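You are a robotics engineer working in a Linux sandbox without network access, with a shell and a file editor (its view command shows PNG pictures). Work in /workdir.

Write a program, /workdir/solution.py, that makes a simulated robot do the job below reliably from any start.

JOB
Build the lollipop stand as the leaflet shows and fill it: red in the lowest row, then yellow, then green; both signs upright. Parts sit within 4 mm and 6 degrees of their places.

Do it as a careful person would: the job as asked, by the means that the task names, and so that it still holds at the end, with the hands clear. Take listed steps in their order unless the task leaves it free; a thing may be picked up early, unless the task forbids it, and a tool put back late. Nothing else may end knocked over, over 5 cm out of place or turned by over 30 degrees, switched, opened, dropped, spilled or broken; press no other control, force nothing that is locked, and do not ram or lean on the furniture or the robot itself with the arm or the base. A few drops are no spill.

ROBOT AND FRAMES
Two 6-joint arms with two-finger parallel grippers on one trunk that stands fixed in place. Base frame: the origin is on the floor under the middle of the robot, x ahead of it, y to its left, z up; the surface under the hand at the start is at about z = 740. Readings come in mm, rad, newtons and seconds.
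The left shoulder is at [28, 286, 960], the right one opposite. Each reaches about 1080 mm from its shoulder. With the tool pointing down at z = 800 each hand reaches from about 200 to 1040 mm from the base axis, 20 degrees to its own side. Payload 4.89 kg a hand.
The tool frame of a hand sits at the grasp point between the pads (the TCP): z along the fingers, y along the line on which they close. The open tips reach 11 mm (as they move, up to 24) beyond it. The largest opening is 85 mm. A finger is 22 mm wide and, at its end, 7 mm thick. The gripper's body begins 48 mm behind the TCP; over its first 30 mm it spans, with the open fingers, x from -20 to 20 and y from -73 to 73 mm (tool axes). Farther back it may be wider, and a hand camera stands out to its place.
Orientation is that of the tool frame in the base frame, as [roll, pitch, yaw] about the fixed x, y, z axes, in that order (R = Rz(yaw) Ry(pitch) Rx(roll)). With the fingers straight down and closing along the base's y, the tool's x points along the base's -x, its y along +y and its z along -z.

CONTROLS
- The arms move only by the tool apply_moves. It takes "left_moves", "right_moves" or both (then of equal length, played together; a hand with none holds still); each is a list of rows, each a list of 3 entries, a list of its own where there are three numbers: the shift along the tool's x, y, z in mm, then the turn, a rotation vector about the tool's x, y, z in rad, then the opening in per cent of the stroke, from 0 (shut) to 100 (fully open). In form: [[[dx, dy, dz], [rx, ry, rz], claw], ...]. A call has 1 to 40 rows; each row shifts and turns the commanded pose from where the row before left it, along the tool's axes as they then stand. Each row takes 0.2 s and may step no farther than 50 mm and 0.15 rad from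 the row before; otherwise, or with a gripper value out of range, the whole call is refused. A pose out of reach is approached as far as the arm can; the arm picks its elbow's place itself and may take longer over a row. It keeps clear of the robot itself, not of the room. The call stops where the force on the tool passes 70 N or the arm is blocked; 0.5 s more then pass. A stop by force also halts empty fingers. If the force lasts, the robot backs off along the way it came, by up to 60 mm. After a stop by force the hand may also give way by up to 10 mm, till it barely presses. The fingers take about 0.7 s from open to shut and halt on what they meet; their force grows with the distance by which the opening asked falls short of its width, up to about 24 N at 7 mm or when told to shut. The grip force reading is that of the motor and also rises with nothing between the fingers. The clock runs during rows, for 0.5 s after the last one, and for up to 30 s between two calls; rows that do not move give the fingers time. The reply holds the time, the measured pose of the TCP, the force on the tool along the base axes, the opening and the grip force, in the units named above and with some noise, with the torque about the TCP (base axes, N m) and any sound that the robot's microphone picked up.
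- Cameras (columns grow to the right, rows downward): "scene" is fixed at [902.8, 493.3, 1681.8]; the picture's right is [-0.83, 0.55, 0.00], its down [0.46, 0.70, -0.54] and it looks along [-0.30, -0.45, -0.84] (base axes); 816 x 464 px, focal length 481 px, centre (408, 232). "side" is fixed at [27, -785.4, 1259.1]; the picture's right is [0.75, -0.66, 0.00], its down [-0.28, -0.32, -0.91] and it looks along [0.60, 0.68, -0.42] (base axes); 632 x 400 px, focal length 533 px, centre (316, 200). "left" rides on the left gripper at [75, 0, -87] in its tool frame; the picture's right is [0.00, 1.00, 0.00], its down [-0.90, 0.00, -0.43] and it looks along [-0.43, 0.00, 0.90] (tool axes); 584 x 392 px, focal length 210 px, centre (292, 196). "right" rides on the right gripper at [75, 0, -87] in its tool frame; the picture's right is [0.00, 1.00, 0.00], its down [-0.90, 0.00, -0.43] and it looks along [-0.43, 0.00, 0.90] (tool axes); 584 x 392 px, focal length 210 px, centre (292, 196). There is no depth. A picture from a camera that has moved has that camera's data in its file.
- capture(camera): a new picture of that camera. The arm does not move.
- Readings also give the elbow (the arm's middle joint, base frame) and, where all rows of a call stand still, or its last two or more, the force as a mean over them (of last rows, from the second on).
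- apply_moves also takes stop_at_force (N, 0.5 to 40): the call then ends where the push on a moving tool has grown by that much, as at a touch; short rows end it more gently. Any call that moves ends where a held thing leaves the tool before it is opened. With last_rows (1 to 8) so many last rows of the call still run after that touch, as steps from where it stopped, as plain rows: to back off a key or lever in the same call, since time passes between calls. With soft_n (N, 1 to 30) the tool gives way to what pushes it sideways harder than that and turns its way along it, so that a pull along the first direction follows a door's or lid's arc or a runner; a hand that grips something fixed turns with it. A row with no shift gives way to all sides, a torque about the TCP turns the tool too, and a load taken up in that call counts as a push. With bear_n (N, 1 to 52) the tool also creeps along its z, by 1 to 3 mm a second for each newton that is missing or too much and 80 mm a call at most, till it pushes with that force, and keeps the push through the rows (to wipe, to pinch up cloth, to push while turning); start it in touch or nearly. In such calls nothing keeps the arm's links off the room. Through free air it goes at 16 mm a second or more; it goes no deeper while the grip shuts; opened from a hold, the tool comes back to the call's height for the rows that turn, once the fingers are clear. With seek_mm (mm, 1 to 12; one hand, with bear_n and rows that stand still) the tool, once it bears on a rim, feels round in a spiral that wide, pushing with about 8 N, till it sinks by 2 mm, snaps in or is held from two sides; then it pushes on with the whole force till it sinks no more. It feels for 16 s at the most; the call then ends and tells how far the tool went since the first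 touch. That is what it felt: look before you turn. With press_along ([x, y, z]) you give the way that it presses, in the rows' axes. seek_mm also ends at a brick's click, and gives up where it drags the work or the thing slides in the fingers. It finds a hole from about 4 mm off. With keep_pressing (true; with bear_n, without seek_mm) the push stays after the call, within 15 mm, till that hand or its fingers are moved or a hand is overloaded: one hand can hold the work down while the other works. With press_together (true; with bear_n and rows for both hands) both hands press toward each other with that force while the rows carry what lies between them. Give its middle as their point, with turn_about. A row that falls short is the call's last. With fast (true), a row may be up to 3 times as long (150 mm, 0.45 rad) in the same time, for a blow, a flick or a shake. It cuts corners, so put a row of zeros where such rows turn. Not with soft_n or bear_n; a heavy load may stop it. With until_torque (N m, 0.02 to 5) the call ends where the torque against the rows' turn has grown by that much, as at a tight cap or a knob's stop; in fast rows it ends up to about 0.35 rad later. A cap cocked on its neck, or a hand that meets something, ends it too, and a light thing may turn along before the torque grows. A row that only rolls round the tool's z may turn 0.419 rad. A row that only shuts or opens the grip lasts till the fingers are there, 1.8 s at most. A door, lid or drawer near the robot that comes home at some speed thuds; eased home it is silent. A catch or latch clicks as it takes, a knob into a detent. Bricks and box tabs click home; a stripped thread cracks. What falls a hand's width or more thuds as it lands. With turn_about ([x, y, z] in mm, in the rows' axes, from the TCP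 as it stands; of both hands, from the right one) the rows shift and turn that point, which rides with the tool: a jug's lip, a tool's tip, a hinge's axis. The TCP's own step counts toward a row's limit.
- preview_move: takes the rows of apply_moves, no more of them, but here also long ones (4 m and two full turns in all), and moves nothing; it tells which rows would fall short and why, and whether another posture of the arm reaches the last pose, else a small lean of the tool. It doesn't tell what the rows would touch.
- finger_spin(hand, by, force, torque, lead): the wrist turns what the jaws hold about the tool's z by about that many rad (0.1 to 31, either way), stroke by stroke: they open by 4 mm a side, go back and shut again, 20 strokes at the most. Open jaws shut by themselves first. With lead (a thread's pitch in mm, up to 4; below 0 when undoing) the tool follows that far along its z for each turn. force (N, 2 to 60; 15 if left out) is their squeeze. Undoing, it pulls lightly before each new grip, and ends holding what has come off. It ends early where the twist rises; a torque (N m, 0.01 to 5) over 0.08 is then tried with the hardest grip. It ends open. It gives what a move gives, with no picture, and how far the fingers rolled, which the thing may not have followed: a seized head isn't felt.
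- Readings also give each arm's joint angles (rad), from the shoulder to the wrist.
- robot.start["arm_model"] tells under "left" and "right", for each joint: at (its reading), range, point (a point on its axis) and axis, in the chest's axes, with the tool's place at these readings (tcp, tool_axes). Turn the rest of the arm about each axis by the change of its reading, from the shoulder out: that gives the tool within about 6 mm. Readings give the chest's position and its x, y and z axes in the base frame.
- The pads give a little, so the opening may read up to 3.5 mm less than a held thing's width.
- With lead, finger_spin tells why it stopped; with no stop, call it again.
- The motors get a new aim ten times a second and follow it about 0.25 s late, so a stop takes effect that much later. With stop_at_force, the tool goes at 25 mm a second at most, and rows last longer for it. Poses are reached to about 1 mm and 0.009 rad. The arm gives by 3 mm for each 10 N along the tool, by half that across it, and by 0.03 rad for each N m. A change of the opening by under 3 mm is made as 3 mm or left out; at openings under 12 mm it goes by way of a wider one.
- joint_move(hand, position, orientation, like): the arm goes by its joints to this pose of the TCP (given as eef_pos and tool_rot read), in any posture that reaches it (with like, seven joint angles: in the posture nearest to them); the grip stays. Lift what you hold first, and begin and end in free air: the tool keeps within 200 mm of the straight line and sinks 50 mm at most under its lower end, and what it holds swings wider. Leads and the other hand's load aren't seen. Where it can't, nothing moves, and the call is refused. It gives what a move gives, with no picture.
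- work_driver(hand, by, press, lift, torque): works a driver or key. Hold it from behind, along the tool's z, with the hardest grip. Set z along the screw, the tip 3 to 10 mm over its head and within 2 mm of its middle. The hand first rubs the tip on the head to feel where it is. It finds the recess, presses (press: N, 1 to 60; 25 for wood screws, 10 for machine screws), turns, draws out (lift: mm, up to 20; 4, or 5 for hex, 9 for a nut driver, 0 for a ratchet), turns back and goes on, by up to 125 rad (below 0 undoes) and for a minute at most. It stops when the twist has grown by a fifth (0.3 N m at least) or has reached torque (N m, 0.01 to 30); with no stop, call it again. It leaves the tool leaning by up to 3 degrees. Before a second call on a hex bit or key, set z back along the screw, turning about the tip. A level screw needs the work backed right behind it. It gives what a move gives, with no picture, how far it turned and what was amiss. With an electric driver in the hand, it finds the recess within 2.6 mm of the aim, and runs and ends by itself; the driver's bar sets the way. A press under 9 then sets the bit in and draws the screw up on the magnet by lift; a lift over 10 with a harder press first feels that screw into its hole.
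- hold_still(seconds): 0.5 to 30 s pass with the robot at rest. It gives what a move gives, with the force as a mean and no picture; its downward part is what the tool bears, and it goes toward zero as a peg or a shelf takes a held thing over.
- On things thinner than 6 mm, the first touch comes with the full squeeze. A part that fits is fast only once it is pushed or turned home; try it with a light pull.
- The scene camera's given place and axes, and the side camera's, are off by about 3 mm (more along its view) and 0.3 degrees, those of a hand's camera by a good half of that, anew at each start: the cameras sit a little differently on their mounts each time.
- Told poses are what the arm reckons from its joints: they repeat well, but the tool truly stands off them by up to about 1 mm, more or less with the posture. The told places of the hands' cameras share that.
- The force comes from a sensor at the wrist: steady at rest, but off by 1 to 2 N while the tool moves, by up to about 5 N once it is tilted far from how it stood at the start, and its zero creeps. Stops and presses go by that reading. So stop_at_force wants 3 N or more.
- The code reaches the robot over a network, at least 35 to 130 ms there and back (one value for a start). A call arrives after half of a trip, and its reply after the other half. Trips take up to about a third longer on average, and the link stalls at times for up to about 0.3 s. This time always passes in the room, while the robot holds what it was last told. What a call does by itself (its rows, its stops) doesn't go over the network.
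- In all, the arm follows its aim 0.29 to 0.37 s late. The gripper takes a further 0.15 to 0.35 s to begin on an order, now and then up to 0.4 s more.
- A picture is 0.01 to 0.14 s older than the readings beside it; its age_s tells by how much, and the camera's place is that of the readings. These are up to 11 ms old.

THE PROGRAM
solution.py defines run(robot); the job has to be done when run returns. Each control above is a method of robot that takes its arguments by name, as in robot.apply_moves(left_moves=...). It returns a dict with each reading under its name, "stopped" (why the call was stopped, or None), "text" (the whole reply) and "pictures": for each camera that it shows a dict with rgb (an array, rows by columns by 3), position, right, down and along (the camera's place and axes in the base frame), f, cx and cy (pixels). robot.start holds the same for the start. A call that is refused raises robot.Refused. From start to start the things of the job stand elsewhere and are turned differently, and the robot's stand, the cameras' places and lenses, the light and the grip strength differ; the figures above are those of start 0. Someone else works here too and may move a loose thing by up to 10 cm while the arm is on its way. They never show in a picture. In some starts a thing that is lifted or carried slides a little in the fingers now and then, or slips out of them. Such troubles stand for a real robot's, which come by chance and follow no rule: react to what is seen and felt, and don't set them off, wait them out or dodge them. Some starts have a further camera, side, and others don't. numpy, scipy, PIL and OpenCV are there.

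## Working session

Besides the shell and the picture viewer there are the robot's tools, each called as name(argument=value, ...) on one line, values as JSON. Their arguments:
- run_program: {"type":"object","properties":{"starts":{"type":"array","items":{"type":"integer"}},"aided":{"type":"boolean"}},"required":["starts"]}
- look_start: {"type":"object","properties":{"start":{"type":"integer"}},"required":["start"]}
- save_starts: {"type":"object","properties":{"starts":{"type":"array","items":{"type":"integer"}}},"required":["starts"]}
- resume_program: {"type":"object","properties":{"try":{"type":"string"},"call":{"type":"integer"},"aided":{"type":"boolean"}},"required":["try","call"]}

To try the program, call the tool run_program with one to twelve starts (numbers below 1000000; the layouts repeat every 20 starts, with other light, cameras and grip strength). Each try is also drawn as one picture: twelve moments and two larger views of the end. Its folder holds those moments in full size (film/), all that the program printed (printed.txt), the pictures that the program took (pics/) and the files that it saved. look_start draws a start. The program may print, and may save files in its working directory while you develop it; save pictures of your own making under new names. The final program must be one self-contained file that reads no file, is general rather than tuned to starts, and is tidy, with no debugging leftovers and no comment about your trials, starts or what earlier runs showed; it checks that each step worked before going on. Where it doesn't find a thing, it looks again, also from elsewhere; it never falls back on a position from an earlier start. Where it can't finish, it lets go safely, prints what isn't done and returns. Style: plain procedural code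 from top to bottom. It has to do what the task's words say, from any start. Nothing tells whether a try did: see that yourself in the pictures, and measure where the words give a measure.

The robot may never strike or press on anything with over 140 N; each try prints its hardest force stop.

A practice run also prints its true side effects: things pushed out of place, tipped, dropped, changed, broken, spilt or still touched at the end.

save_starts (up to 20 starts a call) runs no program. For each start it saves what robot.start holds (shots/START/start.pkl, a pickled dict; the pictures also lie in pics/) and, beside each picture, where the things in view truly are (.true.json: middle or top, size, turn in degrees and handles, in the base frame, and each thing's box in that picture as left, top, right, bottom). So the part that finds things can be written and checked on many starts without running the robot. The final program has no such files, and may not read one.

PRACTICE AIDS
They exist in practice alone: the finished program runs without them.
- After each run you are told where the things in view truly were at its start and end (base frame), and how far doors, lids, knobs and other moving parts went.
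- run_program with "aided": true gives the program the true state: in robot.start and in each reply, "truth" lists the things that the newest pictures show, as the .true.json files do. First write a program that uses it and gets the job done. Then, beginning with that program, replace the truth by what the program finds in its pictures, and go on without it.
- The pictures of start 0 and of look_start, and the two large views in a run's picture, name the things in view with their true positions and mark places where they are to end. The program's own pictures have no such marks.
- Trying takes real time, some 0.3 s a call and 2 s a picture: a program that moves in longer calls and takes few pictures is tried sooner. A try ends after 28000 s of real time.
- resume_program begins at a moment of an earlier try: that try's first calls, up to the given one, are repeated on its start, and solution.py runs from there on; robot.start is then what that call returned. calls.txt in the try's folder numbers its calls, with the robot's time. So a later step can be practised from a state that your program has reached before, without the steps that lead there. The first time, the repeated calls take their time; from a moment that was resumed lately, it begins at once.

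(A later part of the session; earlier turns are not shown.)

```bash
cd /workdir && cat -n p5.py | sed -n 1,400p
```

```text
     1	
     2	# ---------------------------------------------------------------- choosing a grasp
     3	# A grasp is (cost, the tool's frame in the thing's frame, opening before it, width held).
     4	
     5	STAND_OFF = 70.0
     6	RISE = {"cheek": 50, "plate": 50, "rail": 50, "sign": 68, "green": 45, "yellow": 45, "red": 45}
     7	MOUTH = {"cheek": 12, "plate": 12, "rail": 13, "sign": 30}
     8	# For dragging a part: how wide the fingers stand, and where they press.
     9	PRESS = {"cheek": (45, [(-28, 0, 42), (0, 0, 20)]), "plate": (40, [(0, 0, 21)]),
    10	         "rail": (85, [(x, 0, 12) for x in (0, 60, -60)]), "sign": (85, [(x, 0, 47) for x in (0, 55, -55)])}
    11	
    12	
    13	def face_grasps(kind):
    14	    """Grasps from above on a part's faces; deep ones near its centre of mass cost least."""
    15	    width, middle, heights, offsets, openings = {
    16	        "cheek": (6, -21, (54, 58, 62, 66, 70), (0,), (20, 15)), "plate": (4, 0, (25, 30), (0, 18, -18), (20, 14)),
    17	        "rail": (24, 0, (12.5, 16, 20), (0, 20, -20, 46, -46), (40, 32)), "sign": (4, 0, (48, 56, 64, 72, 76, 80), (0,), (20, 14)),
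    18	    }[kind]
    19	    return [(0.25 * (z - heights[0]) + 0.06 * abs(offset) + 0.04 * abs(tilt) + 0.15 * (openings[0] - opening),
    20	             shift(middle + offset, 0, z) @ turn("z", flip) @ turn("y", tilt) @ DOWN @ shift(z=-14), opening, width)
    21	            for z in heights for offset in offsets for tilt in (0, 15, -15, 25, -25, 45, -45) for flip in (0, 180) for opening in openings]
    22	
    23	
    24	def rim_grasps(kind, tilts):
    25	    """Grasps on a flat part's faces from anywhere around its rim, tilted from above by any of some angles."""
    26	    (x0, _, _), (x1, half, z1) = np.min(SHAPES[kind], (0, 1)), np.max(SHAPES[kind], (0, 1))
    27	    spots = [(x, 0, z) for x in np.linspace(x0 + 11, x1 - 11, int(x1 / 14)) for z in np.linspace(14, z1 - 14, int(z1 / 19))]
    28	    spots = [spot for spot in spots if any((spot >= piece[0]).all() and (spot <= piece[7]).all() for piece in SHAPES[kind])]
    29	    centre = np.mean(spots, 0)
    30	    grasps = [(7 + 0.07 * np.linalg.norm(spot - centre) + 0.01 * abs(tilt), shift(*spot) @ turn("z", flip) @ turn("y", tilt) @ DOWN @ shift(z=-14), 20, 2 * half)
    31	              for spot in spots for tilt in tilts for flip in (0, 180)]
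    32	    rooms = nearness(placed(np.array([grasp[1] for grasp in grasps]), hand_solids(20)), boxed(SHAPES[kind]))
    33	    return [grasp for grasp, room in zip(grasps, rooms) if room > 4]
    34	
    35	
    36	def edge_grasps(kind, slants):
    37	    """Grasps on the side edges of a part that lies on its face, with the hand slanted toward the part's top."""
    38	    spans = {"cheek": ((0, -41, 82, 62), (2, -62, 125, 20)), "plate": ((0, 0, 33, 80),)}.get(kind, ())
    39	    grasps = []
    40	    for (cost, x, z, width), face, slant, flip, depth in itertools.product(spans, (1, -1), slants, (90, -90), (6, 0.5)):
    41	        G = turn("x", face * (slant - 90)) @ turn("z", flip) @ DOWN
    42	        corner = min(carry(G, [(a, 0, tip_reach(width)) for a in (-11, 11)]), key=lambda point: face * point[1] - 0.01 * point[2])
    43	        grasps.append((6 + cost + 0.05 * abs(slant) - 0.2 * depth, shift(*([x, -face * depth, z] - corner)) @ G, min(width + 12, 85), width))
    44	    return grasps
    45	
    46	
    47	def by_edges(way):
    48	    return abs(way["grasp"][0, 1]) > 0.9 and kind_of(way["name"]) in PAINT
    49	
    50	
    51	def ball_grasps(name):
    52	    """Grasps on a lollipop's ball from all around above it; more finely graded where it has fallen on the stand."""
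    53	    T = things[name]
    54	    upright = inverse(T) @ shift(*T[:3, 3]) @ turn("z", heading(things["base"][:3, 0]))
    55	    leans = itertools.product((12, 24, 36, 48), range(0, 360, 30)) if on_stand(T) else itertools.product((18, 36), range(0, 360, 45))
    56	    return [(0.02 * lean + 0.4 * (depth - 16) + 0.15 * (40 - opening),
    57	             upright @ turn("z", toward) @ turn("y", lean) @ turn("z", roll - toward) @ DOWN @ shift(z=-depth), opening, 25)
    58	            for lean, toward in [(0, 0), *leans] for roll in range(0, 360, 15) for depth in (16, 20, 22.5) for opening in (40, 31)]
    59	
    60	
    61	def placing_grasps(name):
    62	    """Grasps from which a thing can be put in its place; a lollipop's are on the ball, slanted from its stick."""
    63	    kind = kind_of(name)
    64	    if kind not in COLOURS:
    65	        reach = {"cheek": 60, "sign": 100}.get(kind) if name in fallen else None
    66	        return face_grasps(kind) + edge_grasps(kind, (20, 32, 45)) + (rim_grasps(kind, range(-reach, reach + 1, 20)) if reach else [])
    67	    grasps = [(0.06 * abs(slant - 43) + 2.0 * bool(flip) + 0.15 * (40 - opening),
    68	               turn("z", roll) @ turn("y", -slant) @ shift(3, 0, -16) @ turn("z", flip), opening, 25)
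    69	              for slant in (31, 41, 51, 61) for roll in range(0, 360, 15) for flip in (0, 180) for opening in (40, 33)]
    70	    if on_stand(things[name]):
    71	        grasps += [(cost + 4, G, *sizes) for cost, G, *sizes in ball_grasps(name) if G[2, 2] > 0.5]
    72	    return grasps
    73	
    74	
    75	def moving_grasps(name):
    76	    """All grasps by which a thing can be taken as it lies."""
    77	    kind = kind_of(name)
    78	    if kind in PAINT:
    79	        return edge_grasps(kind, (0, 20, -20, 40, -40)) + rim_grasps(kind, range(-180, 180, 20))
    80	    if kind == "rail":
    81	        return [(0.03 * abs(x) + 0.04 * abs(tilt) + 0.15 * (40 - opening), turned(name, "x", rail_roll(name)) @ shift(x, 0, 17)
    82	                 @ turn("z", flip) @ turn("y", tilt) @ DOWN @ shift(z=-24), opening, 24.5)
    83	                for x in range(-75, 76, 15) for tilt in (0, 20, -20) for flip in (0, 180) for opening in (40, 32)]
    84	    on_stick = [(1.5 + 0.05 * (along - 38) + 0.15 * (20 - opening),
    85	                 shift(z=along) @ turn("z", roll) @ turn("y", -slant) @ shift(z=-21) @ turn("z", flip), opening, 4)
    86	                for along in (38, 50, 60) for slant in (81, 100) for roll in range(-30, 31, 15) for flip in (0, 180) for opening in (20, 13)]
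    87	    return ball_grasps(name) + on_stick
    88	
    89	
    90	def rail_roll(name):
    91	    """The quarter turns about its length that a rail lacks to be upright."""
    92	    return max((0, 90, -90, 180), key=lambda roll: (things[name] @ turn("x", roll))[2, 2])
    93	
    94	
    95	def on_stand(T):
    96	    """Whether a frame's origin is over the base."""
    97	    return (np.abs(carry(inverse(things["base"]), T[:3, 3])[:2]) < SHAPES["base"][0][7, :2]).all()
    98	
    99	
   100	def lodged(T):
   101	    """Whether a lollipop's stick is lodged in the block."""
   102	    slack = 15 if T[2, 2] < -0.6 else -4
   103	    return (np.abs(carry(inverse(things["block"]) @ T, (0, 0, STICK))) < SHAPES["block"][0][7] + [slack, slack, -4]).all()
   104	
   105	
   106	def way_out(side, name, T, grasp, obstacles):
   107	    """The moves that free a thing: straight up, but a lollipop on the stand or in the block is first drawn out along its stick."""
   108	    def room(pull):
   109	        path = line(T, shift(*(-pull * T[:3, 2])) @ T, 6)
   110	        path = path[1:] + line(path[-1], shift(z=110) @ path[-1], 6)
   111	        return min(clearance(side, np.array(path) @ grasp, 25, obstacles, load_of(name, grasp)).min(), 1) - 0.02 * pull
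   112	
   113	    if kind_of(name) not in COLOURS or not (on_stand(T) or lodged(T)):
   114	        return [shift(z=RISE[kind_of(name)])]
   115	    drawn = shift(*(-max((45,) if lodged(T) else (0, 15, 30, 45, 60), key=room) * T[:3, 2]))
   116	    return [drawn, shift(z=110) @ drawn]
   117	
   118	
   119	def release_opening(width):
   120	    return float(np.clip(width + 8, 14, 85))
   121	
   122	
   123	def room_at(side, poses, opening, width, obstacles, own=()):
   124	    """The least clearance of a hand that comes to each pose open and leaves it upward shut, or the other way round."""
   125	    poses = np.array(poses)
   126	    room = np.where(clearance(side, poses, width, table_top) > 0.3, 99.0, -99.0)
   127	    steps = [(poses @ shift(z=-back), opening, obstacles + list(own)) for back in (0, 12, 25, 45, STAND_OFF)]
   128	    for moved, gap, solids in steps + [(shift(z=up) @ poses, width, obstacles) for up in (0, 25, 68)]:
   129	        room[room > 0] = np.minimum(room[room > 0], clearance(side, moved[room > 0], gap, solids))
   130	    return room
   131	
   132	
   133	def rated_grasps(name, grasps, sides, world):
   134	    """The grasps that are free, as (merit, side, grasp), the best first."""
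   135	    T, rated = world[name], []
   136	    for side, sizes in itertools.product(sides, {grasp[2:] for grasp in grasps}):
   137	        group = [grasp for grasp in grasps if grasp[2:] == sizes and (T @ grasp[1])[2, 2] < (0.2 if name == "sign" else -0.35)]
   138	        if group:
   139	            rooms = room_at(side, [T @ grasp[1] for grasp in group], *sizes, surroundings(side, name, world), solids_of(name, T))
   140	            for room, grasp in zip(rooms, group):
   141	                if room > 1:
   142	                    tool = T @ grasp[1]
   143	                    failures = sum(sum(apart(tool, snag)) < 25 for snag in snags)
   144	                    rated.append((min(room, 7) - grasp[0] - 3 * abs(tool[2, 1]) - 0.5 * sides.index(side) - 3 * failures, side, grasp))
   145	    return sorted(rated, key=lambda entry: -entry[0])
   146	
   147	
   148	def plan(name, grasps, targets, sides=None, world=None, rated=None):
   149	    """The best way to bring a thing to one of the targets, or None."""
   150	    world, best = world or things, None
   151	    rise = shift(z=RISE[kind_of(name)])
   152	    for merit, side, (_, G, opening, width) in (rated or rated_grasps(name, grasps, sides or by_reach(world[name][:3, 3]), world))[:200 if name in fallen else 60]:
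   153	        if best and merit <= best["merit"]:
   154	            break
   155	        obstacles, ends = surroundings(side, name, world), [target @ G for target in targets]
   156	        rooms = room_at(side, ends, release_opening(width), width, obstacles)
   157	        merits = np.where(rooms > 1.5, merit - np.maximum(4 - rooms, 0) - np.linspace(0, 2, len(targets)) * (len(targets) > 2), -99)
   158	        out = way_out(side, name, world[name], G, obstacles)
   159	        for k in np.argsort(-merits)[:3]:
   160	            if rooms[k] < 1.5 or best and merits[k] <= best["merit"]:
   161	                break
   162	            if route(side, out[-1] @ world[name] @ G, rise @ ends[k], width, table_top + obstacles, load_of(name, G)):
   163	                best = {"name": name, "side": side, "grasp": G, "opening": opening, "width": width, "out": out,
   164	                        "target": targets[k], "merit": merits[k]}
   165	    return best
   166	
   167	
   168	def best_plan(names, targets):
   169	    plans = [plan(name, placing_grasps(name), targets) for name in names]
   170	    return max((way for way in plans if way), key=lambda way: way["merit"], default=None)
   171	
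   172	
   173	def spare_places(name, world, tipping):
   174	    """Free places where a thing could be laid on the table, the nearest first.
   175	
   176	    A rail that is not upright is set on its edge, so that it tips a quarter turn toward upright;
   177	    a flat part that is held by its faces is set on its edge, so that it tips over flat.
   178	    """
   179	    kind, margin = kind_of(name), 100 if tipping else 45
   180	    if kind in COLOURS:
   181	        rests, yaws = [pointing((0, 0, BALL), (np.sqrt(STICK ** 2 - (BALL - STICK_RADIUS) ** 2), 0, STICK_RADIUS - BALL))], (0, 40, -40, 80, -80)
   182	    else:
   183	        rolls = ((30, -30, 150, -150) if tipping else (90, -90)) if kind in PAINT else (52 * np.sign(rail_roll(name)) - rail_roll(name),)
   184	        rests, yaws = [turn("x", roll) @ shift(*-middle_of(name)) for roll in rolls], range(0, 360, 30)
   185	        rests = [shift(z=-np.min(pieces_of(name, rest), (0, 1))[2]) @ rest for rest in rests]
   186	    spots = itertools.product(np.arange(420, things["leaflet"][0, 3] - 90, 40), np.arange(things["block"][1, 3] - 200, 400, 40))
   187	    places = np.array([lying(x, y, yaw) @ rest for x, y in spots for yaw in yaws for rest in rests])
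   188	    places = places[nearness(placed(places, solids_of(name, np.eye(4))), surroundings("left", name, {**things, **world}), 120) > margin]
   189	    far = np.linalg.norm(places[:, :3, 3] - things[name][:3, 3], axis=1)
   190	    return places[np.argsort(far + np.random.default_rng(len(snags)).uniform(0, 150, len(far)))]
   191	
   192	
   193	def aside_plan(name, targets, world):
   194	    """A way to lay a thing down where, in a world, it can be taken to one of the targets; or None."""
   195	    kind, ways = kind_of(name), []
   196	    rated = rated_grasps(name, moving_grasps(name), by_reach(things[name][:3, 3]), things)
   197	    tipping = bool(rated) and kind in PAINT and rated[0][2][3] < 10
   198	    for place in spare_places(name, world, tipping)[:60] if rated else ():
   199	        later = {"merit": 7} if kind == "rail" or tipping else plan(name, placing_grasps(name), targets, world={**world, name: place})
   200	        rolls = range(0, 360, 10) if kind in COLOURS else (0,)
   201	        way = later and plan(name, None, [shift(z=1) @ place @ turn("z", roll) for roll in rolls], rated=rated[:20 + len(ways) * 10])
   202	        if way:
   203	            ways.append((way["merit"] + later["merit"], way))
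   204	            if len(ways) > 7 or later["merit"] > 6 and way["merit"] > rated[0][0] - 2:
   205	                break
   206	    return max(ways, key=lambda entry: entry[0], default=(0, None))[1]
   207	
   208	
   209	# ---------------------------------------------------------------- taking and putting down
   210	
   211	def last_look(robot, side, name):
   212	    """Makes sure from the stand-off that a rail or a lollipop still lies where it was seen."""
   213	    if kind_of(name) in COLOURS:
   214	        T, wrapper, stick = fit_lollipop([take_picture(robot, side)], kind_of(name), things[name], (3, 3, 0, 1.5, 0))
   215	        LOG("pre", round(wrapper, 2), round(stick, 2), six(inverse(things[name]) @ T), off(name, T))  # dbg
   216	        if wrapper < 0.7 or apart(T, things[name])[0] > 7:
   217	            raise Setback("it is not where it was seen")
   218	        things[name] = T
   219	    elif kind_of(name) == "rail" and things[name][2, 2] > 0.9:
   220	        if fit_dots([take_picture(robot, side)], RAIL_HOLES, things[name], "blue", 6, 2 * FLAT, 5)[1] < 2:
   221	            raise Setback("it is not where it was seen")
   222	
   223	
   224	def hold_down(robot, side, pose):
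   225	    """Sets the shut fingers on the block and leaves them pressing there."""
   226	    hand = hands[side]
   227	    go(robot, side, shift(z=25) @ pose, 0)
   228	    hand.update(width=0.0, engaged=True)
   229	    if lower(robot, side, shift(z=-20) @ pose) < 3:
   230	        raise Setback("the block is not where it was seen")
   231	    slide(robot, side, shift(z=-4) @ hand["pose"], 0.4)
   232	
   233	
   234	def take(robot, way):
   235	    """Goes to a thing, grips it and lifts it clear."""
   236	    side, name = way["side"], way["name"]
   237	    LOG("way", side, name, round(way["merit"], 1), six(way["grasp"]), way["opening"], things[name][:3, 3])  # dbg
   238	    hand = hands[side]
   239	    snags.append(things[name] @ way["grasp"])
   240	    go(robot, side, snags[-1] @ shift(z=-STAND_OFF), way["opening"])
   241	    last_look(robot, side, name)
   242	    goal = things[name] @ way["grasp"]
   243	    hand.update(width=way["width"], engaged=True)
   244	    stop = slide(robot, side, goal @ shift(z=-45), stop_at_force=8) or slide(robot, side, goal, 8, stop_at_force=8)
   245	    if stop and apart(hand["pose"], goal)[0] > 4:
   246	        raise Setback("the fingers met something on their way")
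   247	    if "hold" in way:
   248	        hold_down(robot, OTHER[side], way["hold"])
   249	    if by_edges(way):
   250	        advance = tip_reach(way["width"]) - tip_reach(way["opening"])
   251	        lower(robot, side, shift(z=-5 - advance) @ goal, 4, 1)
   252	        slide(robot, side, hand["pose"] @ shift(z=-advance - 0.3))
   253	    if abs(grip(robot, side, 0) - way["width"]) > 2.5:
   254	        raise Setback("the fingers did not close on it")
   255	    snags.pop()
   256	    grasp = way["grasp"] @ shift(*(carry(inverse(goal), hand["pose"][:3, 3]) * [1, 0, 1]))
   257	    hand.update(holds=name, grasp=grasp, taken_from=things[name])
   258	    if name in racked:
   259	        racked.remove(name)
   260	    for pose in np.array(way["out"]) @ hand["pose"]:
   261	        if all(slide(robot, side, pose, 8) for _ in range(3 if "hold" in way else 1)):
   262	            raise Setback("it did not come free")
   263	
   264	
   265	def bring(robot, side, target):
   266	    """Carries the held thing to a place above a target."""
   267	    go(robot, side, shift(z=RISE[kind_of(hands[side]["holds"])]) @ target @ hands[side]["grasp"])
   268	
   269	
   270	def lower(robot, side, goal, force=6, step=3):
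   271	    """Goes down to a pose, or until something is touched; returns the height that is left."""
   272	    slide(robot, side, goal, step, stop_at_force=force)
   273	    return hands[side]["pose"][2, 3] - goal[2, 3]
   274	
   275	
   276	def let_go(robot, side):
   277	    """Opens the fingers and draws the hand back."""
   278	    hand = hands[side]
   279	    hand.update(holds=None, engaged=False)
   280	    grip(robot, side, release_opening(max(hand["width"], hand["gap"] - 2)))
   281	    slide(robot, side, hand["pose"] @ shift(z=-STAND_OFF), 12)
   282	
   283	
   284	def put_down(robot, side, target):
   285	    bring(robot, side, target)
   286	    lower(robot, side, shift(z=-2) @ target @ hands[side]["grasp"], 4)
   287	    let_go(robot, side)
   288	
   289	
   290	def move_aside(robot, names, targets, world):
   291	    """Lays one of the things down anew, so that it can be taken to one of the targets; returns its name, or None."""
   292	    way = next(filter(None, (aside_plan(name, targets, world) for name in names)), None)
   293	    if way:
   294	        take(robot, way)
   295	        put_down(robot, way["side"], way["target"])
   296	        if kind_of(way["name"]) in COLOURS:
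   297	            things[way["name"]] = pointing(way["target"][:3, 3] - UP, way["target"][:3, 2])
   298	    return way and way["name"]
   299	
   300	
   301	def drag_path(name):
   302	    """Shifts by which a thing can slide to open table; the sign goes on until its top juts over the table's edge.
   303	
   304	    What leans or lies on something is only drawn off it, without a turn.
   305	    """
   306	    T, edge = things[name], corners_of(table_top[0])[0, 1]
   307	    corners = np.vstack(pieces_of(name, T))
   308	    own = lying(*carry(T, middle_of(name))[:2], heading(T[:3, 2] + 0.1 * T[:3, 1]))
   309	    flat = kind_of(name) not in PAINT or corners[:, 2].max() < TABLE + 14
   310	    local = carry(inverse(own), corners)
   311	    footprint = boxed([carry(own, box(*np.ravel([local.min(0)[:2], local.max(0)[:2]], "F"), -300, 300))])
   312	    x, y, yaw = np.meshgrid(np.arange(max(275, things["block"][0, 3] - 440), things["leaflet"][0, 3] + 150, 25), edge + np.arange(-8, 1150, 25),
   313	                            np.arange(0, 360, 10) if flat else [heading(own[:3, 0])], indexing="ij")
   314	    cells = np.array([lying(*cell) for cell in zip(x.flat, y.flat, yaw.flat)])
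   315	    obstacles = [s for other, at in things.items() if other != name for s in solids_of(other, at)]
   316	    room = nearness(placed(cells @ inverse(own), footprint), obstacles).reshape(x.shape)
   317	    cramped = np.hypot(x - SHOULDER[0], np.abs(y) + SHOULDER[1]) < 290
   318	    tolls = (0.06 * (30 - np.maximum(room, 0))) ** 4 + 3 * np.maximum(-room, 0) + 5 * (y < edge + 60) + 50 * cramped + 1e4 * ((y < edge) | (x == x.min()))
   319	    if not flat:
   320	        goals = (room > 29) & (y > edge + 120) & (np.hypot(x - own[0, 3], y - own[1, 3]) > 70)
   321	    elif name == "sign":
   322	        goals = (y > edge) & (y < edge + 20) & (yaw == 270) & (x > 380) & (x < things["block"][0, 3] - 120)
   323	    else:
   324	        room = nearness(placed(cells[::36], [solid(np.eye(4), (0, 0, 200))]), obstacles, 300).reshape(x.shape[:2] + (1,))
   325	        goals = (room > np.linalg.norm(np.ptp(SHAPES[kind_of(name)], axis=(0, 1))) / 2 + 45) & (y > edge + 120) & (x > 400)
   326	        goals &= np.hypot(x - own[0, 3], y - own[1, 3]) > 60
   327	    steps = np.array([step for step in itertools.product((-1, 0, 1), repeat=3) if any(step[:2])])
   328	    lengths, costs = np.linalg.norm(steps, axis=1), np.where(goals, 0, 1e6)
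   329	    for _ in range(80):
   330	        costs = np.minimum(costs, np.min([np.roll(costs, step, (0, 1, 2)) + length for step, length in zip(steps, lengths)], 0) + tolls)
   331	    swing = (yaw - heading(own[:3, 0]) + 180) % 360 - 180
   332	    path = [np.unravel_index(np.argmin(np.hypot(x - own[0, 3], y - own[1, 3]) + np.abs(swing) + 1e4 * (y < edge)), x.shape)]
   333	    while 0 < costs[path[-1]] < 1e6:
   334	        near = (path[-1] + steps) % x.shape
   335	        path.append(tuple(near[np.argmin(costs[tuple(near.T)] + lengths)]))
   336	    return [cells.reshape(x.shape + (4, 4))[cell] @ inverse(own) for cell in path[1:] or path]
   337	
   338	
   339	def drag(robot, name):
   340	    """Presses the finger tips on a thing and slides it some way along its path."""
   341	    T, path = things[name], [np.eye(4)] + drag_path(name)[:16]
   342	    top = np.max(pieces_of(name, T), (0, 1))[2]
   343	    wide, spots = PRESS.get(kind_of(name), (0, [(0, 0, 0)]))
   344	    options = []
   345	    for side, spot, lean, (opening, yaw) in itertools.product(SIDES, spots, (0, 20, -20), [(wide, 90), (wide, 270)] + [(0, yaw) for yaw in range(0, 360, 45)]):
   346	        x, y, z = carry(T, spot)
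   347	        start = lying(x, y, heading(T[:3, 0]) + yaw, min(z + 12, top) + 4 * abs(lean) / 20) @ turn("y", lean) @ DOWN @ shift(z=-tip_reach(opening))
   348	        poses = np.array([shift(z=top - z + 25) @ start] + [step @ start for step in path])
   349	        good = clearance(side, poses, opening, surroundings(side, name)) > 2
   350	        good[1:] &= np.abs(np.diff(posture(side, poses)[0], axis=0)).max(1) < 30
   351	        count = np.argmin(np.append(good, False))
   352	        merit = min(count, 8) + 0.1 * count + 4 * (opening == wide) - 0.1 * spots.index(spot) - 0.03 * abs(lean) - 99 * (count < 3)
   353	        options.append((merit, side, opening, poses[:count]))
   354	    merit, side, opening, poses = max(options, key=lambda option: option[0])
   355	    LOG("drag", name, side, opening, len(poses), len(path), six(path[len(poses) - 2] @ T @ shift(*middle_of(name))))  # dbg
   356	    if merit < 0:
   357	        raise Setback("no grasp is free")
   358	    hand = hands[side]
   359	    go(robot, side, poses[0], opening)
   360	    height = lower(robot, side, shift(z=-25) @ poses[1], 4) - 25
   361	    stroke = [poses[1]] * 6 + [pose for A, B in zip(poses[1:], poses[2:]) for pose in line(A, B, 12 if top < TABLE + 14 else 5)]
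   362	    drive(robot, side, [shift(z=height) @ pose for pose in stroke], bear_n=7, press_along=(-hand["pose"][2, :3]).tolist())
   363	    things[name] = path[len(poses) - 2] @ T
   364	    if slide(robot, side, shift(z=60) @ hand["pose"], 12):
   365	        slide(robot, side, shift(z=45) @ hand["pose"], 12)
   366	
   367	
   368	def make_ready(robot, name, targets):
   369	    """Lays a thing down anew or drags it, so that it becomes easier to bring to one of the targets."""
   370	    if not move_aside(robot, [name], targets, things):
   371	        drag(robot, name)
   372	    find_again(robot, kind_of(name), 0)
   373	
   374	
   375	def recover(robot):
   376	    """After a setback: puts back what a hand still holds, and frees the hands."""
   377	    for side, hand in hands.items():
   378	        try:
   379	            if hand["holds"]:
   380	                slide(robot, side, shift(z=25) @ hand["pose"], 8, stop_at_force=15)
   381	                put_down(robot, side, hand["taken_from"])
   382	        except Setback as trouble:
   383	            print(f"It could not be put back: {trouble}")
   384	            if hand["holds"]:
   385	                lower(robot, side, shift(z=TABLE - hand["pose"][2, 3]) @ hand["pose"])
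   386	        if hand["engaged"]:
   387	            let_go(robot, side)
   388	        if not route(side, hand["pose"], REST[side], hand["gap"], table_top + surroundings(side)):
   389	            slide(robot, side, shift(z=50) @ hand["pose"], 12, stop_at_force=8)
   390	
   391	
   392	def find_again(robot, kind, attempt):
   393	    """Looks over the whole table for the base and for the loose things."""
   394	    views = survey(robot, attempt)
   395	    find_base(views)
   396	    find_block(views)
   397	    find_rack(views)
   398	    if kind in COLOURS:
   399	        views += check_holes(robot)
   400	    fallen.clear()
```

```bash
cd /workdir && cat -n p5.py | sed -n 400,790p
```

```text
   400	    fallen.clear()
   401	    if not find_rails(views) and kind == "rail":
   402	        find_fallen(robot, next(f"rail {n}" for n in (1, 2, 3) if f"rail {n}" not in things), views)
   403	    for name in [name for name in IN_RACK if kind_of(name) == kind and name not in seats][:1]:
   404	        find_fallen(robot, name, views)
   405	    for colour in COLOURS:
   406	        if not find_lollipops(robot, views, colour) and colour == kind:
   407	            views += look(robot, SIDES[attempt % 2], carry(things["base"], 30 * UP), range(15 * attempt, 360, 60), 50, 300)
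   408	            find_lollipops(robot, views, colour)
   409	
   410	
   411	# ---------------------------------------------------------------- building the stand
   412	
   413	def measure(robot, side, name):
   414	    """Looks at a part from several sides and notes where it really is."""
   415	    middle, along = carry(things[name], middle_of(name)), heading(things[name][:3, 0])
   416	    if kind_of(name) == "rail":
   417	        views = look(robot, side, middle, (along + 90, along - 90), 22, 200)
   418	    else:
   419	        views = look(robot, side, middle, along + np.array([55, 125, 235, 305]), 38, 240)
   420	    T, seen = fit_part(views, name)
   421	    if not seen:
   422	        raise Setback("it is not where it should be")
   423	    things[name] = T
   424	    return views
   425	
   426	
   427	def check_base(views):
   428	    """Notes the base's place as the pictures show it."""
   429	    base, share = fit_base(views)
   430	    if share < 0.45:
   431	        raise Setback("the base is not where it was")
   432	    set_base(base)
   433	
   434	
   435	def see_held(robot, side):
   436	    """Sees with both hands' cameras how a flat part lies in the fingers, and where the base is."""
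   437	    hand, name = hands[side], hands[side]["holds"]
   438	    middle, along = carry(things[name], middle_of(name)), heading(things[name][:3, 0])
   439	    views = look(robot, OTHER[side], middle, along + np.array([50, 90, 130, 230, 270, 310]), 52, 300)
   440	    go(robot, OTHER[side], REST[OTHER[side]], 85)
   441	    views = [without(view, [corners_of(body) for body in arm_solids(side, hand["pose"], hand["gap"])], 1) for view in views]
   442	    views.append(take_picture(robot, side))
   443	    pivots = np.array([shift(z=-sag) @ hand["pose"] @ shift(z=12) @ turn("y", angle) @ shift(z=-12) @ inverse(hand["grasp"])
   444	                       for angle in range(-69, 70, 3) for sag in range(-4, 31, 2)])
   445	    things[name] = pivots[np.argmax(cover_scores(past_things(views, name), kind_of(name), pivots, 300))]
   446	    held, play = inverse(hand["pose"]) @ things[name], 1.0 * (hand["width"] > 10)
   447	    sights = [(uncovered(view, name), pieces_of(name, held), PAINT[kind_of(name)]) for view in views]
   448	    tool, share, _ = fit_outline(sights, hand["pose"], (4, 1, 4, play, 3, play), WIDE)
   449	    LOG("peer", len(views), round(share, 2), six(hand["grasp"] @ held), six(hand["grasp"] @ inverse(hand["pose"]) @ tool @ held), off(name, tool @ held))  # dbg
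   450	    if share < 0.5:
   451	        raise Setback("it is not seen in the fingers")
   452	    hand["grasp"] = inverse(tool @ held) @ hand["pose"]
   453	    check_base(views)
   454	
   455	
   456	def see_held_rail(robot, side):
   457	    """Sees how a rail lies in the fingers."""
   458	    hand, view = hands[side], take_picture(robot, side)
   459	    held, rings = fit_dots([view], RAIL_HOLES, view["tool"] @ inverse(hand["grasp"]), "blue", 6, (4, 0.3, 5, 0.2, 3, 0.3), 10)
   460	    LOG("held", rings, six(hand["grasp"] @ inverse(view["tool"]) @ held), off("rail", held))  # dbg
   461	    hand["grasp"] = inverse(held) @ view["tool"]
   462	
   463	
   464	def across_cheeks(seat):
   465	    """A seat that spans the cheeks, moved to where the cheeks really stand."""
   466	    points = [carry(seats[name], carry(inverse(nominal), seat[:3, 3] + [0, nominal[1, 3], 0]))
   467	              for name, nominal in zip(sorted((n for n in seats if kind_of(n) == "cheek"), key=lambda n: seats[n][1, 3]), SEATS["cheek"])]
   468	    return lying(*np.mean(points, 0)[:2], heading(points[1] - points[0]), seat[2, 3])
   469	
   470	
   471	def sits(name, seat):
   472	    """Whether a part is in a seat on the base, either way round."""
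   473	    middle = shift(*middle_of(name))
   474	    errors = [apart(things[name] @ middle, things["base"] @ seat @ turn("z", flip) @ middle) for flip in (0, 180)]
   475	    return any(distance < 3.3 and angle < (4 if name == "plate" else 2.5) for distance, angle in errors)
   476	
   477	
   478	def feel_in(robot, side, seat, tries):
   479	    """Lowers the held part into its seat, at small offsets where it does not go straight in; returns whether it went in."""
   480	    hand, kind = hands[side], kind_of(hands[side]["holds"])
   481	    mouth, weight = MOUTH[kind], 1.1 if kind == "cheek" else 0.7
   482	    offsets = itertools.product((0, -1.2, 1.2, -2.4, 2.4), (0, 1.1, -1.1, 2.2, -2.2), (0, 1, -1) if hand["width"] > 30 else (0,))
   483	    offsets = sorted(offsets, key=lambda offset: np.linalg.norm(np.multiply(offset, (1, weight, 1.3))))
   484	    over = things["base"] @ seat @ hand["grasp"]
   485	    slide(robot, side, shift(z=RISE[kind] - 3) @ over)
   486	    if slide(robot, side, shift(z=mouth + 8) @ over, 2, stop_at_force=4):
   487	        tries = 0
   488	    for offset in offsets[:tries]:
   489	        goal = things["base"] @ seat @ lying(*offset, 0) @ hand["grasp"]
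   490	        slide(robot, side, shift(z=max(mouth + 3, hand["pose"][2, 3] - goal[2, 3] - 3 * (not any(offset)))) @ goal)
   491	        left = lower(robot, side, shift(z=-3) @ goal, 4, 1) - 3
   492	        LOG("left", offset, round(left, 1), (inverse(things["base"] @ seat) @ things[hand["holds"]])[:2, 3])  # dbg
   493	        for _ in range(2):
   494	            if 3 < left < mouth - 1:
   495	                left = lower(robot, side, shift(z=-3 - left) @ hand["pose"], 4, 1) - 3
   496	                LOG("left", "(more)", round(left, 1), (inverse(things["base"] @ seat) @ things[hand["holds"]])[:2, 3])  # dbg
   497	        if left < (3 if kind == "rail" else 8):
   498	            return True
   499	        slide(robot, side, shift(z=3) @ hand["pose"])
   500	    slide(robot, side, shift(z=RISE[kind]) @ over, 8)
   501	    return False
   502	
   503	
   504	def insert_part(robot, way):
   505	    """Brings the held part to its seat and lets go of it there."""
   506	    side, kind, seat = way["side"], kind_of(way["name"]), inverse(things["base"]) @ way["target"]
   507	    askew = hands[side]["taken_from"][2, 2] < 0.98 or abs(way["grasp"][0, 3]) > 45
   508	    for attempt in range(int(askew), 3):
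   509	        bring(robot, side, things["base"] @ seat)
   510	        if kind == "rail":
   511	            see_held_rail(robot, side)
   512	        elif attempt:
   513	            see_held(robot, side)
   514	            bring(robot, side, things["base"] @ seat)
   515	        else:
   516	            check_base([take_picture(robot, side)])
   517	        if feel_in(robot, side, seat, (7, 15, 25)[attempt]):
   518	            return let_go(robot, side)
   519	    snags.append(hands[side]["taken_from"] @ way["grasp"])
   520	    raise Setback("it does not go in")
   521	
   522	
   523	def fit_in(robot, kind, seat):
   524	    """One attempt at putting a loose part of a kind in a seat."""
   525	    def targets():
   526	        return [things["base"] @ seat @ turn("z", flip) for flip in ((0,) if kind == "cheek" else (0, 180))]
   527	
   528	    name = next((name for name in loose(kind) if sits(name, seat)), None)
   529	    if name is None:
   530	        for _ in range(12):
   531	            names = [name for name in loose(kind) if name in fallen] or sorted(loose(kind))[:1 if kind == "cheek" else 3]
   532	            way = best_plan([name for name in names if kind != "rail" or rail_roll(name) == 0], targets())
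   533	            if way or not names:
   534	                break
   535	            make_ready(robot, names[0], targets())
   536	        if way is None:
   537	            raise Setback("no grasp is free")
   538	        name, side = way["name"], way["side"]
   539	        check_base(look(robot, side, carry(things["base"], seat[:3, 3] * [0, 0, 0.5]), heading(things["base"][:3, 0]) + np.array([0, 120, 240]), 20, 280))
   540	        measure(robot, side, name)
   541	        way = plan(name, placing_grasps(name), targets(), [side])
   542	        if way is None:
   543	            raise Setback("no grasp is free")
   544	        take(robot, way)
   545	        insert_part(robot, way)
   546	        things[name] = way["target"]
   547	    else:
   548	        side = by_reach(things[name][:3, 3])[0]
   549	    check_base(measure(robot, side, name))
   550	    LOG("sits", six(inverse(things["base"] @ seat) @ things[name]))  # dbg
   551	    if not sits(name, seat):
   552	        raise Setback("it does not sit right")
   553	    seats[name] = inverse(things["base"]) @ things[name]
   554	
   555	
   556	# ---------------------------------------------------------------- filling the stand
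   557	
   558	def hole_seats():
   559	    """For the lollipop of each hole, by its name: how it stands on the base. The top row comes first."""
   560	    rails = [seat if seat[1, 0] > 0 else seat @ turn("z", 180) for name, seat in seats.items() if kind_of(name) == "rail"]
   561	    return {f"{colour} lollipop {n + 1}": shift(*carry(rail, hole + UP * (STICK - HOLE_DEPTH))) @ turn("z", 180) @ DOWN
   562	            for colour, rail in zip(COLOURS, sorted(rails or SEATS["rail"], key=lambda seat: -seat[2, 3])) for n, hole in enumerate(RAIL_HOLES)}
   563	
   564	
   565	def stances(hole_name):
   566	    """How a lollipop may be held over its hole: best from the front of the stand."""
   567	    return [things["base"] @ hole_seats()[hole_name] @ turn("z", swing) for swing in sorted(range(-165, 181, 15), key=abs)]
   568	
   569	
   570	def block_hold(side, name, grasp):
   571	    """Where the other hand can hold the block down while this one pulls a lollipop out of it; or None."""
   572	    tool, spots = things[name] @ grasp, carry(things["block"], list(itertools.product((-35, 0, 35), (-55, 0, 55), [32])))
   573	    stations = [tool] + [step @ tool for step in way_out(side, name, things[name], grasp, table_top)]
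   574	    obstacles = table_top + boxed(others("block") + pieces_of("leaflet", things["leaflet"]))
   575	    obstacles += [s for T in stations for s in arm_solids(side, T, 40)]
   576	    leans = np.array([turn("z", toward) @ turn("y", lean) @ turn("z", roll) @ DOWN @ shift(z=-tip_reach(0))
   577	                      for toward in range(0, 360, 30) for lean in (25, 45) for roll in (0, 90, 180, 270)])
   578	    poses = np.vstack([shift(*spot) @ leans for spot in spots])
   579	    rooms = np.min([clearance(OTHER[side], poses @ shift(z=-back), 0, obstacles) for back in (0, STAND_OFF)], 0)
   580	    merits = np.where(rooms > 15, rooms - 0.15 * np.repeat(np.linalg.norm(spots - things[name][:3, 3], axis=1), len(leans)), -99)
   581	    return next((poses[k] for k in np.argsort(-merits)[:5] if rooms[k] > 15
   582	                 and route(OTHER[side], REST[OTHER[side]], shift(z=25) @ poses[k], 0, obstacles)), None)
   583	
   584	
   585	def pull_from_block(robot):
   586	    """Pulls each lodged lollipop out of the block, which the other hand holds down, and lays it on the table."""
   587	    for _ in range(6):
   588	        name = next((name for colour in COLOURS for name in loose(colour) if lodged(things[name])), None)
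   589	        if name is None:
   590	            return
   591	        rated = rated_grasps(name, placing_grasps(name) if things[name][2, 2] < -0.6 else moving_grasps(name), SIDES, things)
   592	        rated = list(itertools.islice((entry for entry in rated[:400] if block_hold(entry[1], name, entry[2][1]) is not None), 12))
   593	        places = spare_places(name, things, False)[:60] if rated else ()
   594	        ways = (plan(name, None, [shift(z=1) @ place @ turn("z", roll) for roll in range(0, 360, 10)], rated=rated) for place in places)
   595	        way = next(filter(None, ways), None)
   596	        if way is None:
   597	            raise Setback("no grasp is free")
   598	        side, holder = way["side"], hands[OTHER[way["side"]]]
   599	        take(robot, dict(way, hold=block_hold(side, name, way["grasp"])))
   600	        slide(robot, OTHER[side], shift(z=25) @ holder["pose"], 8)
   601	        holder["engaged"] = False
   602	        put_down(robot, side, way["target"])
   603	        find_again(robot, None, 0)
   604	    raise Setback("one does not come out of the block")
   605	
   606	
   607	def clear_site(robot):
   608	    """Moves away the lollipops that the stand, once built, would hem in."""
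   609	    for colour in COLOURS:
   610	        built = {f"cheek seat {n}": seat for n, seat in enumerate(SEATS["cheek"])} | {f"rail seat {n}": seat for n, seat in enumerate(SEATS["rail"])}
   611	        built |= {name: seat for name, seat in hole_seats().items() if COLOURS.index(kind_of(name)) < COLOURS.index(colour)}
   612	        for name in loose(colour):
   613	            later = {other: T for other, T in things.items() if kind_of(other) not in ("cheek", "rail")}
   614	            later |= {other: things["base"] @ seat for other, seat in built.items()}
   615	            if np.linalg.norm(things[name][:3, 3] - things["base"][:3, 3]) < 260:
   616	                grasps = placing_grasps(name) + moving_grasps(name)
   617	                now, then = (max([entry[0] for entry in rated_grasps(name, grasps, SIDES, world)], default=-20) for world in (things, later))
   618	                LOG("site", name, things[name][:3, 3], round(now, 1), round(then, 1))  # dbg
   619	                if then < min(4, now - 1):
   620	                    move_aside(robot, [name], stances(colour + " lollipop 2"), later)
   621	
   622	
   623	def stands(T, hole):
   624	    return np.linalg.norm(T[:2, 3] - hole[:2, 3]) < 12 and abs(T[2, 3] - hole[2, 3]) < 5
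   625	
   626	
   627	def check_holes(robot):
   628	    """Looks at the rows and notes in which holes a lollipop stands; returns the pictures."""
   629	    middle, front = carry(things["base"], (0, 0, 120)), heading(-things["base"][:3, 0])
   630	    views = look(robot, by_reach(middle)[0], middle, front + np.array([-60, 0, 60]), 35, 220)
   631	    for name, seat in hole_seats().items():
   632	        T, wrapper, stick = fit_lollipop(views, kind_of(name), things["base"] @ seat, (3, 3, 3, 0, 0))
   633	        LOG("hole", name, round(wrapper, 2), round(stick, 2), six(inverse(things["base"] @ seat) @ T), off(name, T))  # dbg
   634	        if wrapper > 0.6 and stands(T, things["base"] @ seat):
   635	            things[name], seats[name] = T, inverse(things["base"]) @ T
   636	        elif name in seats:
   637	            del things[name], seats[name]
   638	    return views
   639	
   640	
   641	def see_held_lollipop(robot, side):
   642	    """Sees how a lollipop lies in the fingers."""
   643	    hand, view = hands[side], take_picture(robot, side)
   644	    colour, swings = kind_of(hand["holds"]), np.array(list(itertools.product(range(-20, 21, 2), repeat=2)))
   645	    frames = np.array([view["tool"] @ inverse(hand["grasp"]) @ turn("x", a) @ turn("y", b) for a, b in swings])
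   646	    scores = stick_scores([view], colour, frames[0, :3, 3], frames[:, :3, 2]) - 0.01 * np.linalg.norm(swings, axis=1)
   647	    held, wrapper, stick = fit_across_sight(view, colour, frames[np.argmax(scores)], 6)
   648	    LOG("held", round(wrapper, 2), round(stick, 2), swings[np.argmax(scores)], six(hand["grasp"] @ inverse(view["tool"]) @ held), off(colour, held))  # dbg
   649	    if wrapper < 0.7:
   650	        raise Setback("it is not seen in the fingers")
   651	    if stick > 0.5:
   652	        hand["grasp"] = inverse(held) @ view["tool"]
   653	
   654	
   655	def see_stick_and_holes(robot, side):
   656	    """Notes from over a hole how the held lollipop's stick has swung, and where the rings of the holes are."""
   657	    hand, view = hands[side], take_picture(robot, side)
   658	    held = fit_stick_sideways(view, kind_of(hand["holds"]), view["tool"] @ inverse(hand["grasp"]))
   659	    LOG("swing", six(hand["grasp"] @ inverse(view["tool"]) @ held), off(hand["holds"], held))  # dbg
   660	    hand["grasp"] = inverse(held) @ view["tool"]
   661	    dots = np.vstack([carry(seats[name], RAIL_HOLES) for name in seats if kind_of(name) == "rail"])
   662	    hiding = others(*(name for name in things if kind_of(name) not in COLOURS))
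   663	    base, rings = fit_dots([without(view, hiding, 1)], dots, things["base"], "blue", 6, 2 * FLAT)
   664	    LOG("rings", rings, six(inverse(things["base"]) @ base))  # dbg
   665	    if rings:
   666	        set_base(base)
   667	    else:
   668	        check_base([view])
   669	
   670	
   671	def plant(robot, way):
   672	    """Stands the held lollipop in its hole; it lets go only once the stick has touched the hole's bottom."""
   673	    side, hand, seat = way["side"], hands[way["side"]], inverse(things["base"]) @ way["target"]
   674	    offsets = [(0, 0)] + [(radius, angle) for radius, step in ((2.2, 90), (4.2, 60), (6.5, 180)) for angle in range(0, 360, step)]
   675	    see_held_lollipop(robot, side)
   676	    bring(robot, side, way["target"])
   677	    for tries in (5, len(offsets)):
   678	        slide(robot, side, shift(z=HOLE_DEPTH + 11) @ things["base"] @ seat @ hand["grasp"], 4, stop_at_force=5)
   679	        see_stick_and_holes(robot, side)
   680	        for radius, angle in offsets[:tries]:
   681	            goal = things["base"] @ seat @ turn("z", angle) @ shift(radius) @ turn("z", -angle) @ hand["grasp"]
   682	            slide(robot, side, shift(z=HOLE_DEPTH + 7) @ goal)
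   683	            left = lower(robot, side, shift(z=-7) @ goal, 6, 2) - 7
   684	            LOG("left", radius, angle, round(left, 1))  # dbg
   685	            if left < -5:
   686	                slide(robot, side, shift(z=HOLE_DEPTH + 11) @ goal, 8)
   687	                break
   688	            if left < 7:
   689	                let_go(robot, side)
   690	                things[way["name"]] = things["base"] @ seat
   691	                return
   692	            slide(robot, side, shift(z=10) @ hand["pose"])
   693	    raise Setback("the stick does not find the hole")
   694	
   695	
   696	def fill_hole(robot, hole_name):
   697	    """One attempt at standing a loose lollipop in a hole, unless one is there; one that has fallen on the stand goes first."""
   698	    if hole_name in seats:
   699	        return
   700	    colour = kind_of(hole_name)
   701	    names = [name for name in loose(colour) if on_stand(things[name])] or loose(colour)
   702	    if not names:
   703	        raise Setback("no loose one is to be seen")
   704	    way = best_plan(names, stances(hole_name))
   705	    if way is None or way["merit"] < 1.5 and not snags:
   706	        if move_aside(robot, [way["name"]] if way else names, stances(hole_name), things) or way is None:
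   707	            way = best_plan(loose(colour), stances(hole_name))
   708	    if way is None:
   709	        if not on_stand(things[names[0]]):
   710	            drag(robot, names[0])
   711	        raise Setback("no grasp is free")
   712	    take(robot, way)
   713	    plant(robot, way)
   714	    T, wrapper, stick = fit_across_sight(take_picture(robot, way["side"]), colour, things[way["name"]], 0)
   715	    LOG("stands", round(wrapper, 2), round(stick, 2), six(inverse(things[way["name"]]) @ T), off(colour, T))  # dbg
   716	    if wrapper < 0.55 or not stands(T, things[way["name"]]):
   717	        raise Setback("it does not stand in its hole")
   718	    del things[way["name"]]
   719	    things[hole_name], seats[hole_name] = T, inverse(things["base"]) @ T
   720	
   721	
   722	# ---------------------------------------------------------------- the job
   723	
   724	def persist(robot, what, kind, step, *arguments):
   725	    """Does a step; after a setback it frees the hands, looks again and tries anew."""
   726	    LOG("=====", what)  # dbg
   727	    snags.clear()
   728	    for attempt in range(12):
   729	        try:
   730	            if attempt:
   731	                find_again(robot, kind, attempt)
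   732	            return step(robot, *arguments)
   733	        except Setback as trouble:
   734	            print(f"{what}: {trouble}")
   735	            LOG("!!!!!", what, trouble)  # dbg
   736	            recover(robot)
   737	    raise Setback(what)
   738	
   739	
   740	def fill_rows(robot):
   741	    """Fills the empty holes until a look at the rows shows a lollipop in each."""
   742	    for _ in range(3):
   743	        for name in hole_seats():
   744	            persist(robot, name, kind_of(name), fill_hole, name)
   745	        persist(robot, "the check of the rows", None, check_holes)
   746	        if all(name in seats for name in hole_seats()):
   747	            return
   748	    raise Setback("filling the rows")
   749	
   750	
   751	def run(robot):
   752	    for side in SIDES:
   753	        hands[side] = {"opening": 85.0, "holds": None, "engaged": False, "width": 0.0}
   754	    note(robot.start)
   755	    for side, hand in hands.items():
   756	        hand["mount"] = inverse(hand["pose"]) @ camera_frame(robot.start["pictures"][side])
   757	    try:
   758	        for attempt in range(4):
   759	            try:
   760	                learn_table(robot, attempt)
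   761	                break
   762	            except Setback as trouble:
   763	                print(f"looking over the table: {trouble}")
   764	                recover(robot)
   765	        else:
   766	            raise Setback("finding the parts")
   767	        persist(robot, "freeing the lollipops", None, pull_from_block)
   768	        persist(robot, "clearing the site", None, clear_site)
   769	        for seat in SEATS["cheek"]:
   770	            persist(robot, "a cheek", "cheek", fit_in, "cheek", seat)
   771	        persist(robot, "the price plate", "plate", fit_in, "plate", SEATS["plate"][0])
   772	        for seat in SEATS["rail"]:
   773	            persist(robot, "a rail", "rail", fit_in, "rail", across_cheeks(seat))
   774	        fill_rows(robot)
   775	        persist(robot, "the sign", "sign", fit_in, "sign", across_cheeks(SEATS["sign"][0]))
   776	        fill_rows(robot)
   777	        print("The stand is built and filled.")
   778	    except Setback as trouble:
   779	        print(f"Not done: {trouble}, and the steps after it.")
   780	    for side in SIDES:
   781	        try:
   782	            go(robot, side, REST[side], 85)
   783	        except Setback as trouble:
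   784	            print(f"The {side} arm is not at rest: {trouble}")
```

```bash
cd /workdir && cat fake.py t12.py res.py exl2.py build.sh final.sh; ls; ls st
```

```text
# offline: rebuilds the program's state after learn_table from an earlier try's pictures
exec(open('/workdir/rep.py').read())
def snap(*a): pass
def log(*a): pass
def off(*a): return ''
def picture(f):
    p=json.load(open(f.replace('.png','.json'))); p['rgb']=cv2.imread(f)[:,:,::-1].copy(); return p
def number(f): return int(os.path.basename(f).split('_')[0])
def seen(D,n):
    f=glob.glob(f'{D}/pics/{n:03d}_*.png')[0]; side='left' if 'left' in f else 'right'
    class R:
        def capture(s,camera): return {'pictures':{side:picture(f)}}
    return take_picture(R(),side)
def learn(D):
    if os.path.exists(D.replace('runs/','st/')+'.pkl'): return load_state(D)
    F=pics(D)
    class R:
        def capture(s,camera):
            f=F.pop(0); assert camera in f,(camera,f); return {'pictures':{camera:picture(f)}}
    g=globals(); real=g['drive']
    def drive(robot,side,poses,**o): hands[side]['pose']=poses[-1]; hands[side]['gap']=hands[side]['opening']
    g['drive']=drive
    for side in SIDES:
        told=camera_frame(json.load(open(f'{D}/pics/000_{side}.json')))
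        mount=frame((75,0,-87),np.array([[0,1,0],[-.9,0,-.43],[-.43,0,.9]]).T); u,_,w=np.linalg.svd(mount[:3,:3]); mount[:3,:3]=u@w
        hands[side]={"opening":85.0,"holds":None,"engaged":False,"width":0.0,"gap":85.0,"mount":mount,"pose":told@inverse(mount)}
    learn_table(R(),0); g['drive']=real
    for side in SIDES: hands[side]['pose']=REST[side]
    os.makedirs('st',exist_ok=True); pickle.dump((hands,things,list(racked),list(table_top)),open(D.replace('runs/','st/')+'.pkl','wb'))
def load_state(D):
    h,t,r,tt=pickle.load(open(D.replace('runs/','st/')+'.pkl','rb'))
    hands.update(h); things.clear(); things.update(t); racked[:]=r; table_top[:]=tt; seats.clear(); fallen.clear()
def seat(name,S):
    seats[name]=S; things[name]=things['base']@S
    if name in racked: racked.remove(name)
exec(open('fake.py').read())
D='runs/056_start232'; learn(D); seat('cheek 1',SEATS['cheek'][0]); things.update(pickle.load(open('st/t232.pkl','rb')))
name='cheek 2'; fallen.append(name)
tg=[things['base']@SEATS['cheek'][1]]
print(tg[0][:3,3], things['cheek 1'][:3,3])
for merit,side,(_,G,op,w) in rated_grasps(name,placing_grasps(name),SIDES,things):
    obs=surroundings(side,name); e=tg[0]@G
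    print(side,(e[:3,2]).round(2).tolist(),e[:3,3],'room',room_at(side,[e],release_opening(w),w,obs),'spare',posture(side,e[None])[1])
rated=rated_grasps(name,moving_grasps(name),by_reach(things[name][:3,3]),things)
P=spare_places(name,things,False); print(len(P))
t=time.time()
for place in P[:60]:
    later=plan(name,placing_grasps(name),tg,world={**things,name:place})
    way=plan(name,None,[shift(z=1)@place],rated=rated[:20])
    print(place[:2,3],round(heading(place[:3,2])),round(place[2,1]),later and round(later['merit'],1),way and round(way['merit'],1))
print(time.time()-t)

# ---- practice harness: takes up the program's state from an earlier run
def restore(robot, D, k):
    import glob,os
    M=[json.loads(l) for l in open('/workdir/runs/'+D+'/meta.jsonl')]; m=M[k]
    for side in SIDES: hands[side]={"opening":85.0,"holds":None,"width":0.0,"engaged":False}
    things.update({a:np.array(b) for a,b in m['things'].items()})
    seats.update({a:inverse(things['base'])@things[a] for a in m['seats']})
    racked[:]=[n for n in IN_RACK if n not in seats]
    table_top[:]=boxed([box(0,1300,things['block'][1,3]-331,900,TABLE-200,TABLE)])
    F=sorted([f for f in glob.glob('/workdir/runs/'+D+'/pics/*.json') if not os.path.basename(f).startswith('000')],key=lambda f:int(os.path.basename(f).split('_')[0]))
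    for side in SIDES:
        j=max(i for i,x in enumerate(M) if x['side']==side); told=camera_frame(json.load(open(F[j])))
        hands[side].update(tint=np.float32(M[j]['tint']),correction=inverse(told)@np.array(M[j]['at']),mount=inverse(np.array(M[j]['tool']))@told)
    note(robot.hold_still(seconds=0.5)); LAST['n']=m['n']+1
    return m

# ---- practice harness: resumes before the lodged lollipop
import sys
def run(robot):
    D=min({'043_start37': 106.1, '043_start77': 104.6, '041_start17': 125.7, '042_start57': 126.5}.items(),key=lambda e:abs(e[1]-robot.start['time']))[0]
    M=[json.loads(l) for l in open('/workdir/runs/'+D+'/meta.jsonl')]
    k=next(i for i,m in enumerate(M) if m['who'].startswith('last_look'))
    restore(robot,D,k); LOG(D)
    try: persist(robot, "freeing the lollipops", None, pull_from_block)
    except Setback as t: print('not done',t)
    for side in SIDES: go(robot, side, REST[side], 85)
#!/bin/bash
# build.sh file... : concatenates
cat "$@" > /workdir/solution.py && python -m py_compile /workdir/solution.py
#!/bin/bash
# final.sh : the clean build
cd /workdir; cat p1.py p2.py p3.py p4.py p5.py | grep -v '# dbg$' > solution.py && python -m py_compile solution.py && python -m pyflakes solution.py 2>/dev/null; grep -n 'LOG\|snap(\|six(' solution.py; wc solution.py
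__pycache__
build.sh
dbg.py
e1.py
ed.py
ends.py
ends052.png
exb.py
exc.py
exl.py
exl2.py
exm.py
exp.py
exp2.py
exp_asm.py
exs.py
fake.py
final.sh
geo.py
good_052.py
good_056.py
kin.py
lf.sh
lg.sh
lib0.py
mem.log
mem.sh
mont.py
mt.py
off.py
old
ortho.py
p1.py
p2.py
p3.py
p4.py
p5.py
pics
rep.py
res.py
runs
shots
solution.py
st
start0
t1.py
t10.py
t11.py
t12.py
t13.py
t14.py
t2.py
t3.py
t4.py
t5.py
t6.py
t7.py
t8.py
t9.py
tr.py
v
052_start200.pkl
052_start201.pkl
052_start202.pkl
052_start203.pkl
052_start204.pkl
052_start205.pkl
052_start206.pkl
052_start207.pkl
052_start208.pkl
052_start217.pkl
053_start210.pkl
053_start211.pkl
053_start212.pkl
053_start213.pkl
053_start214.pkl
053_start215.pkl
053_start216.pkl
053_start218.pkl
053_start219.pkl
056_start232.pkl
t232.pkl
```

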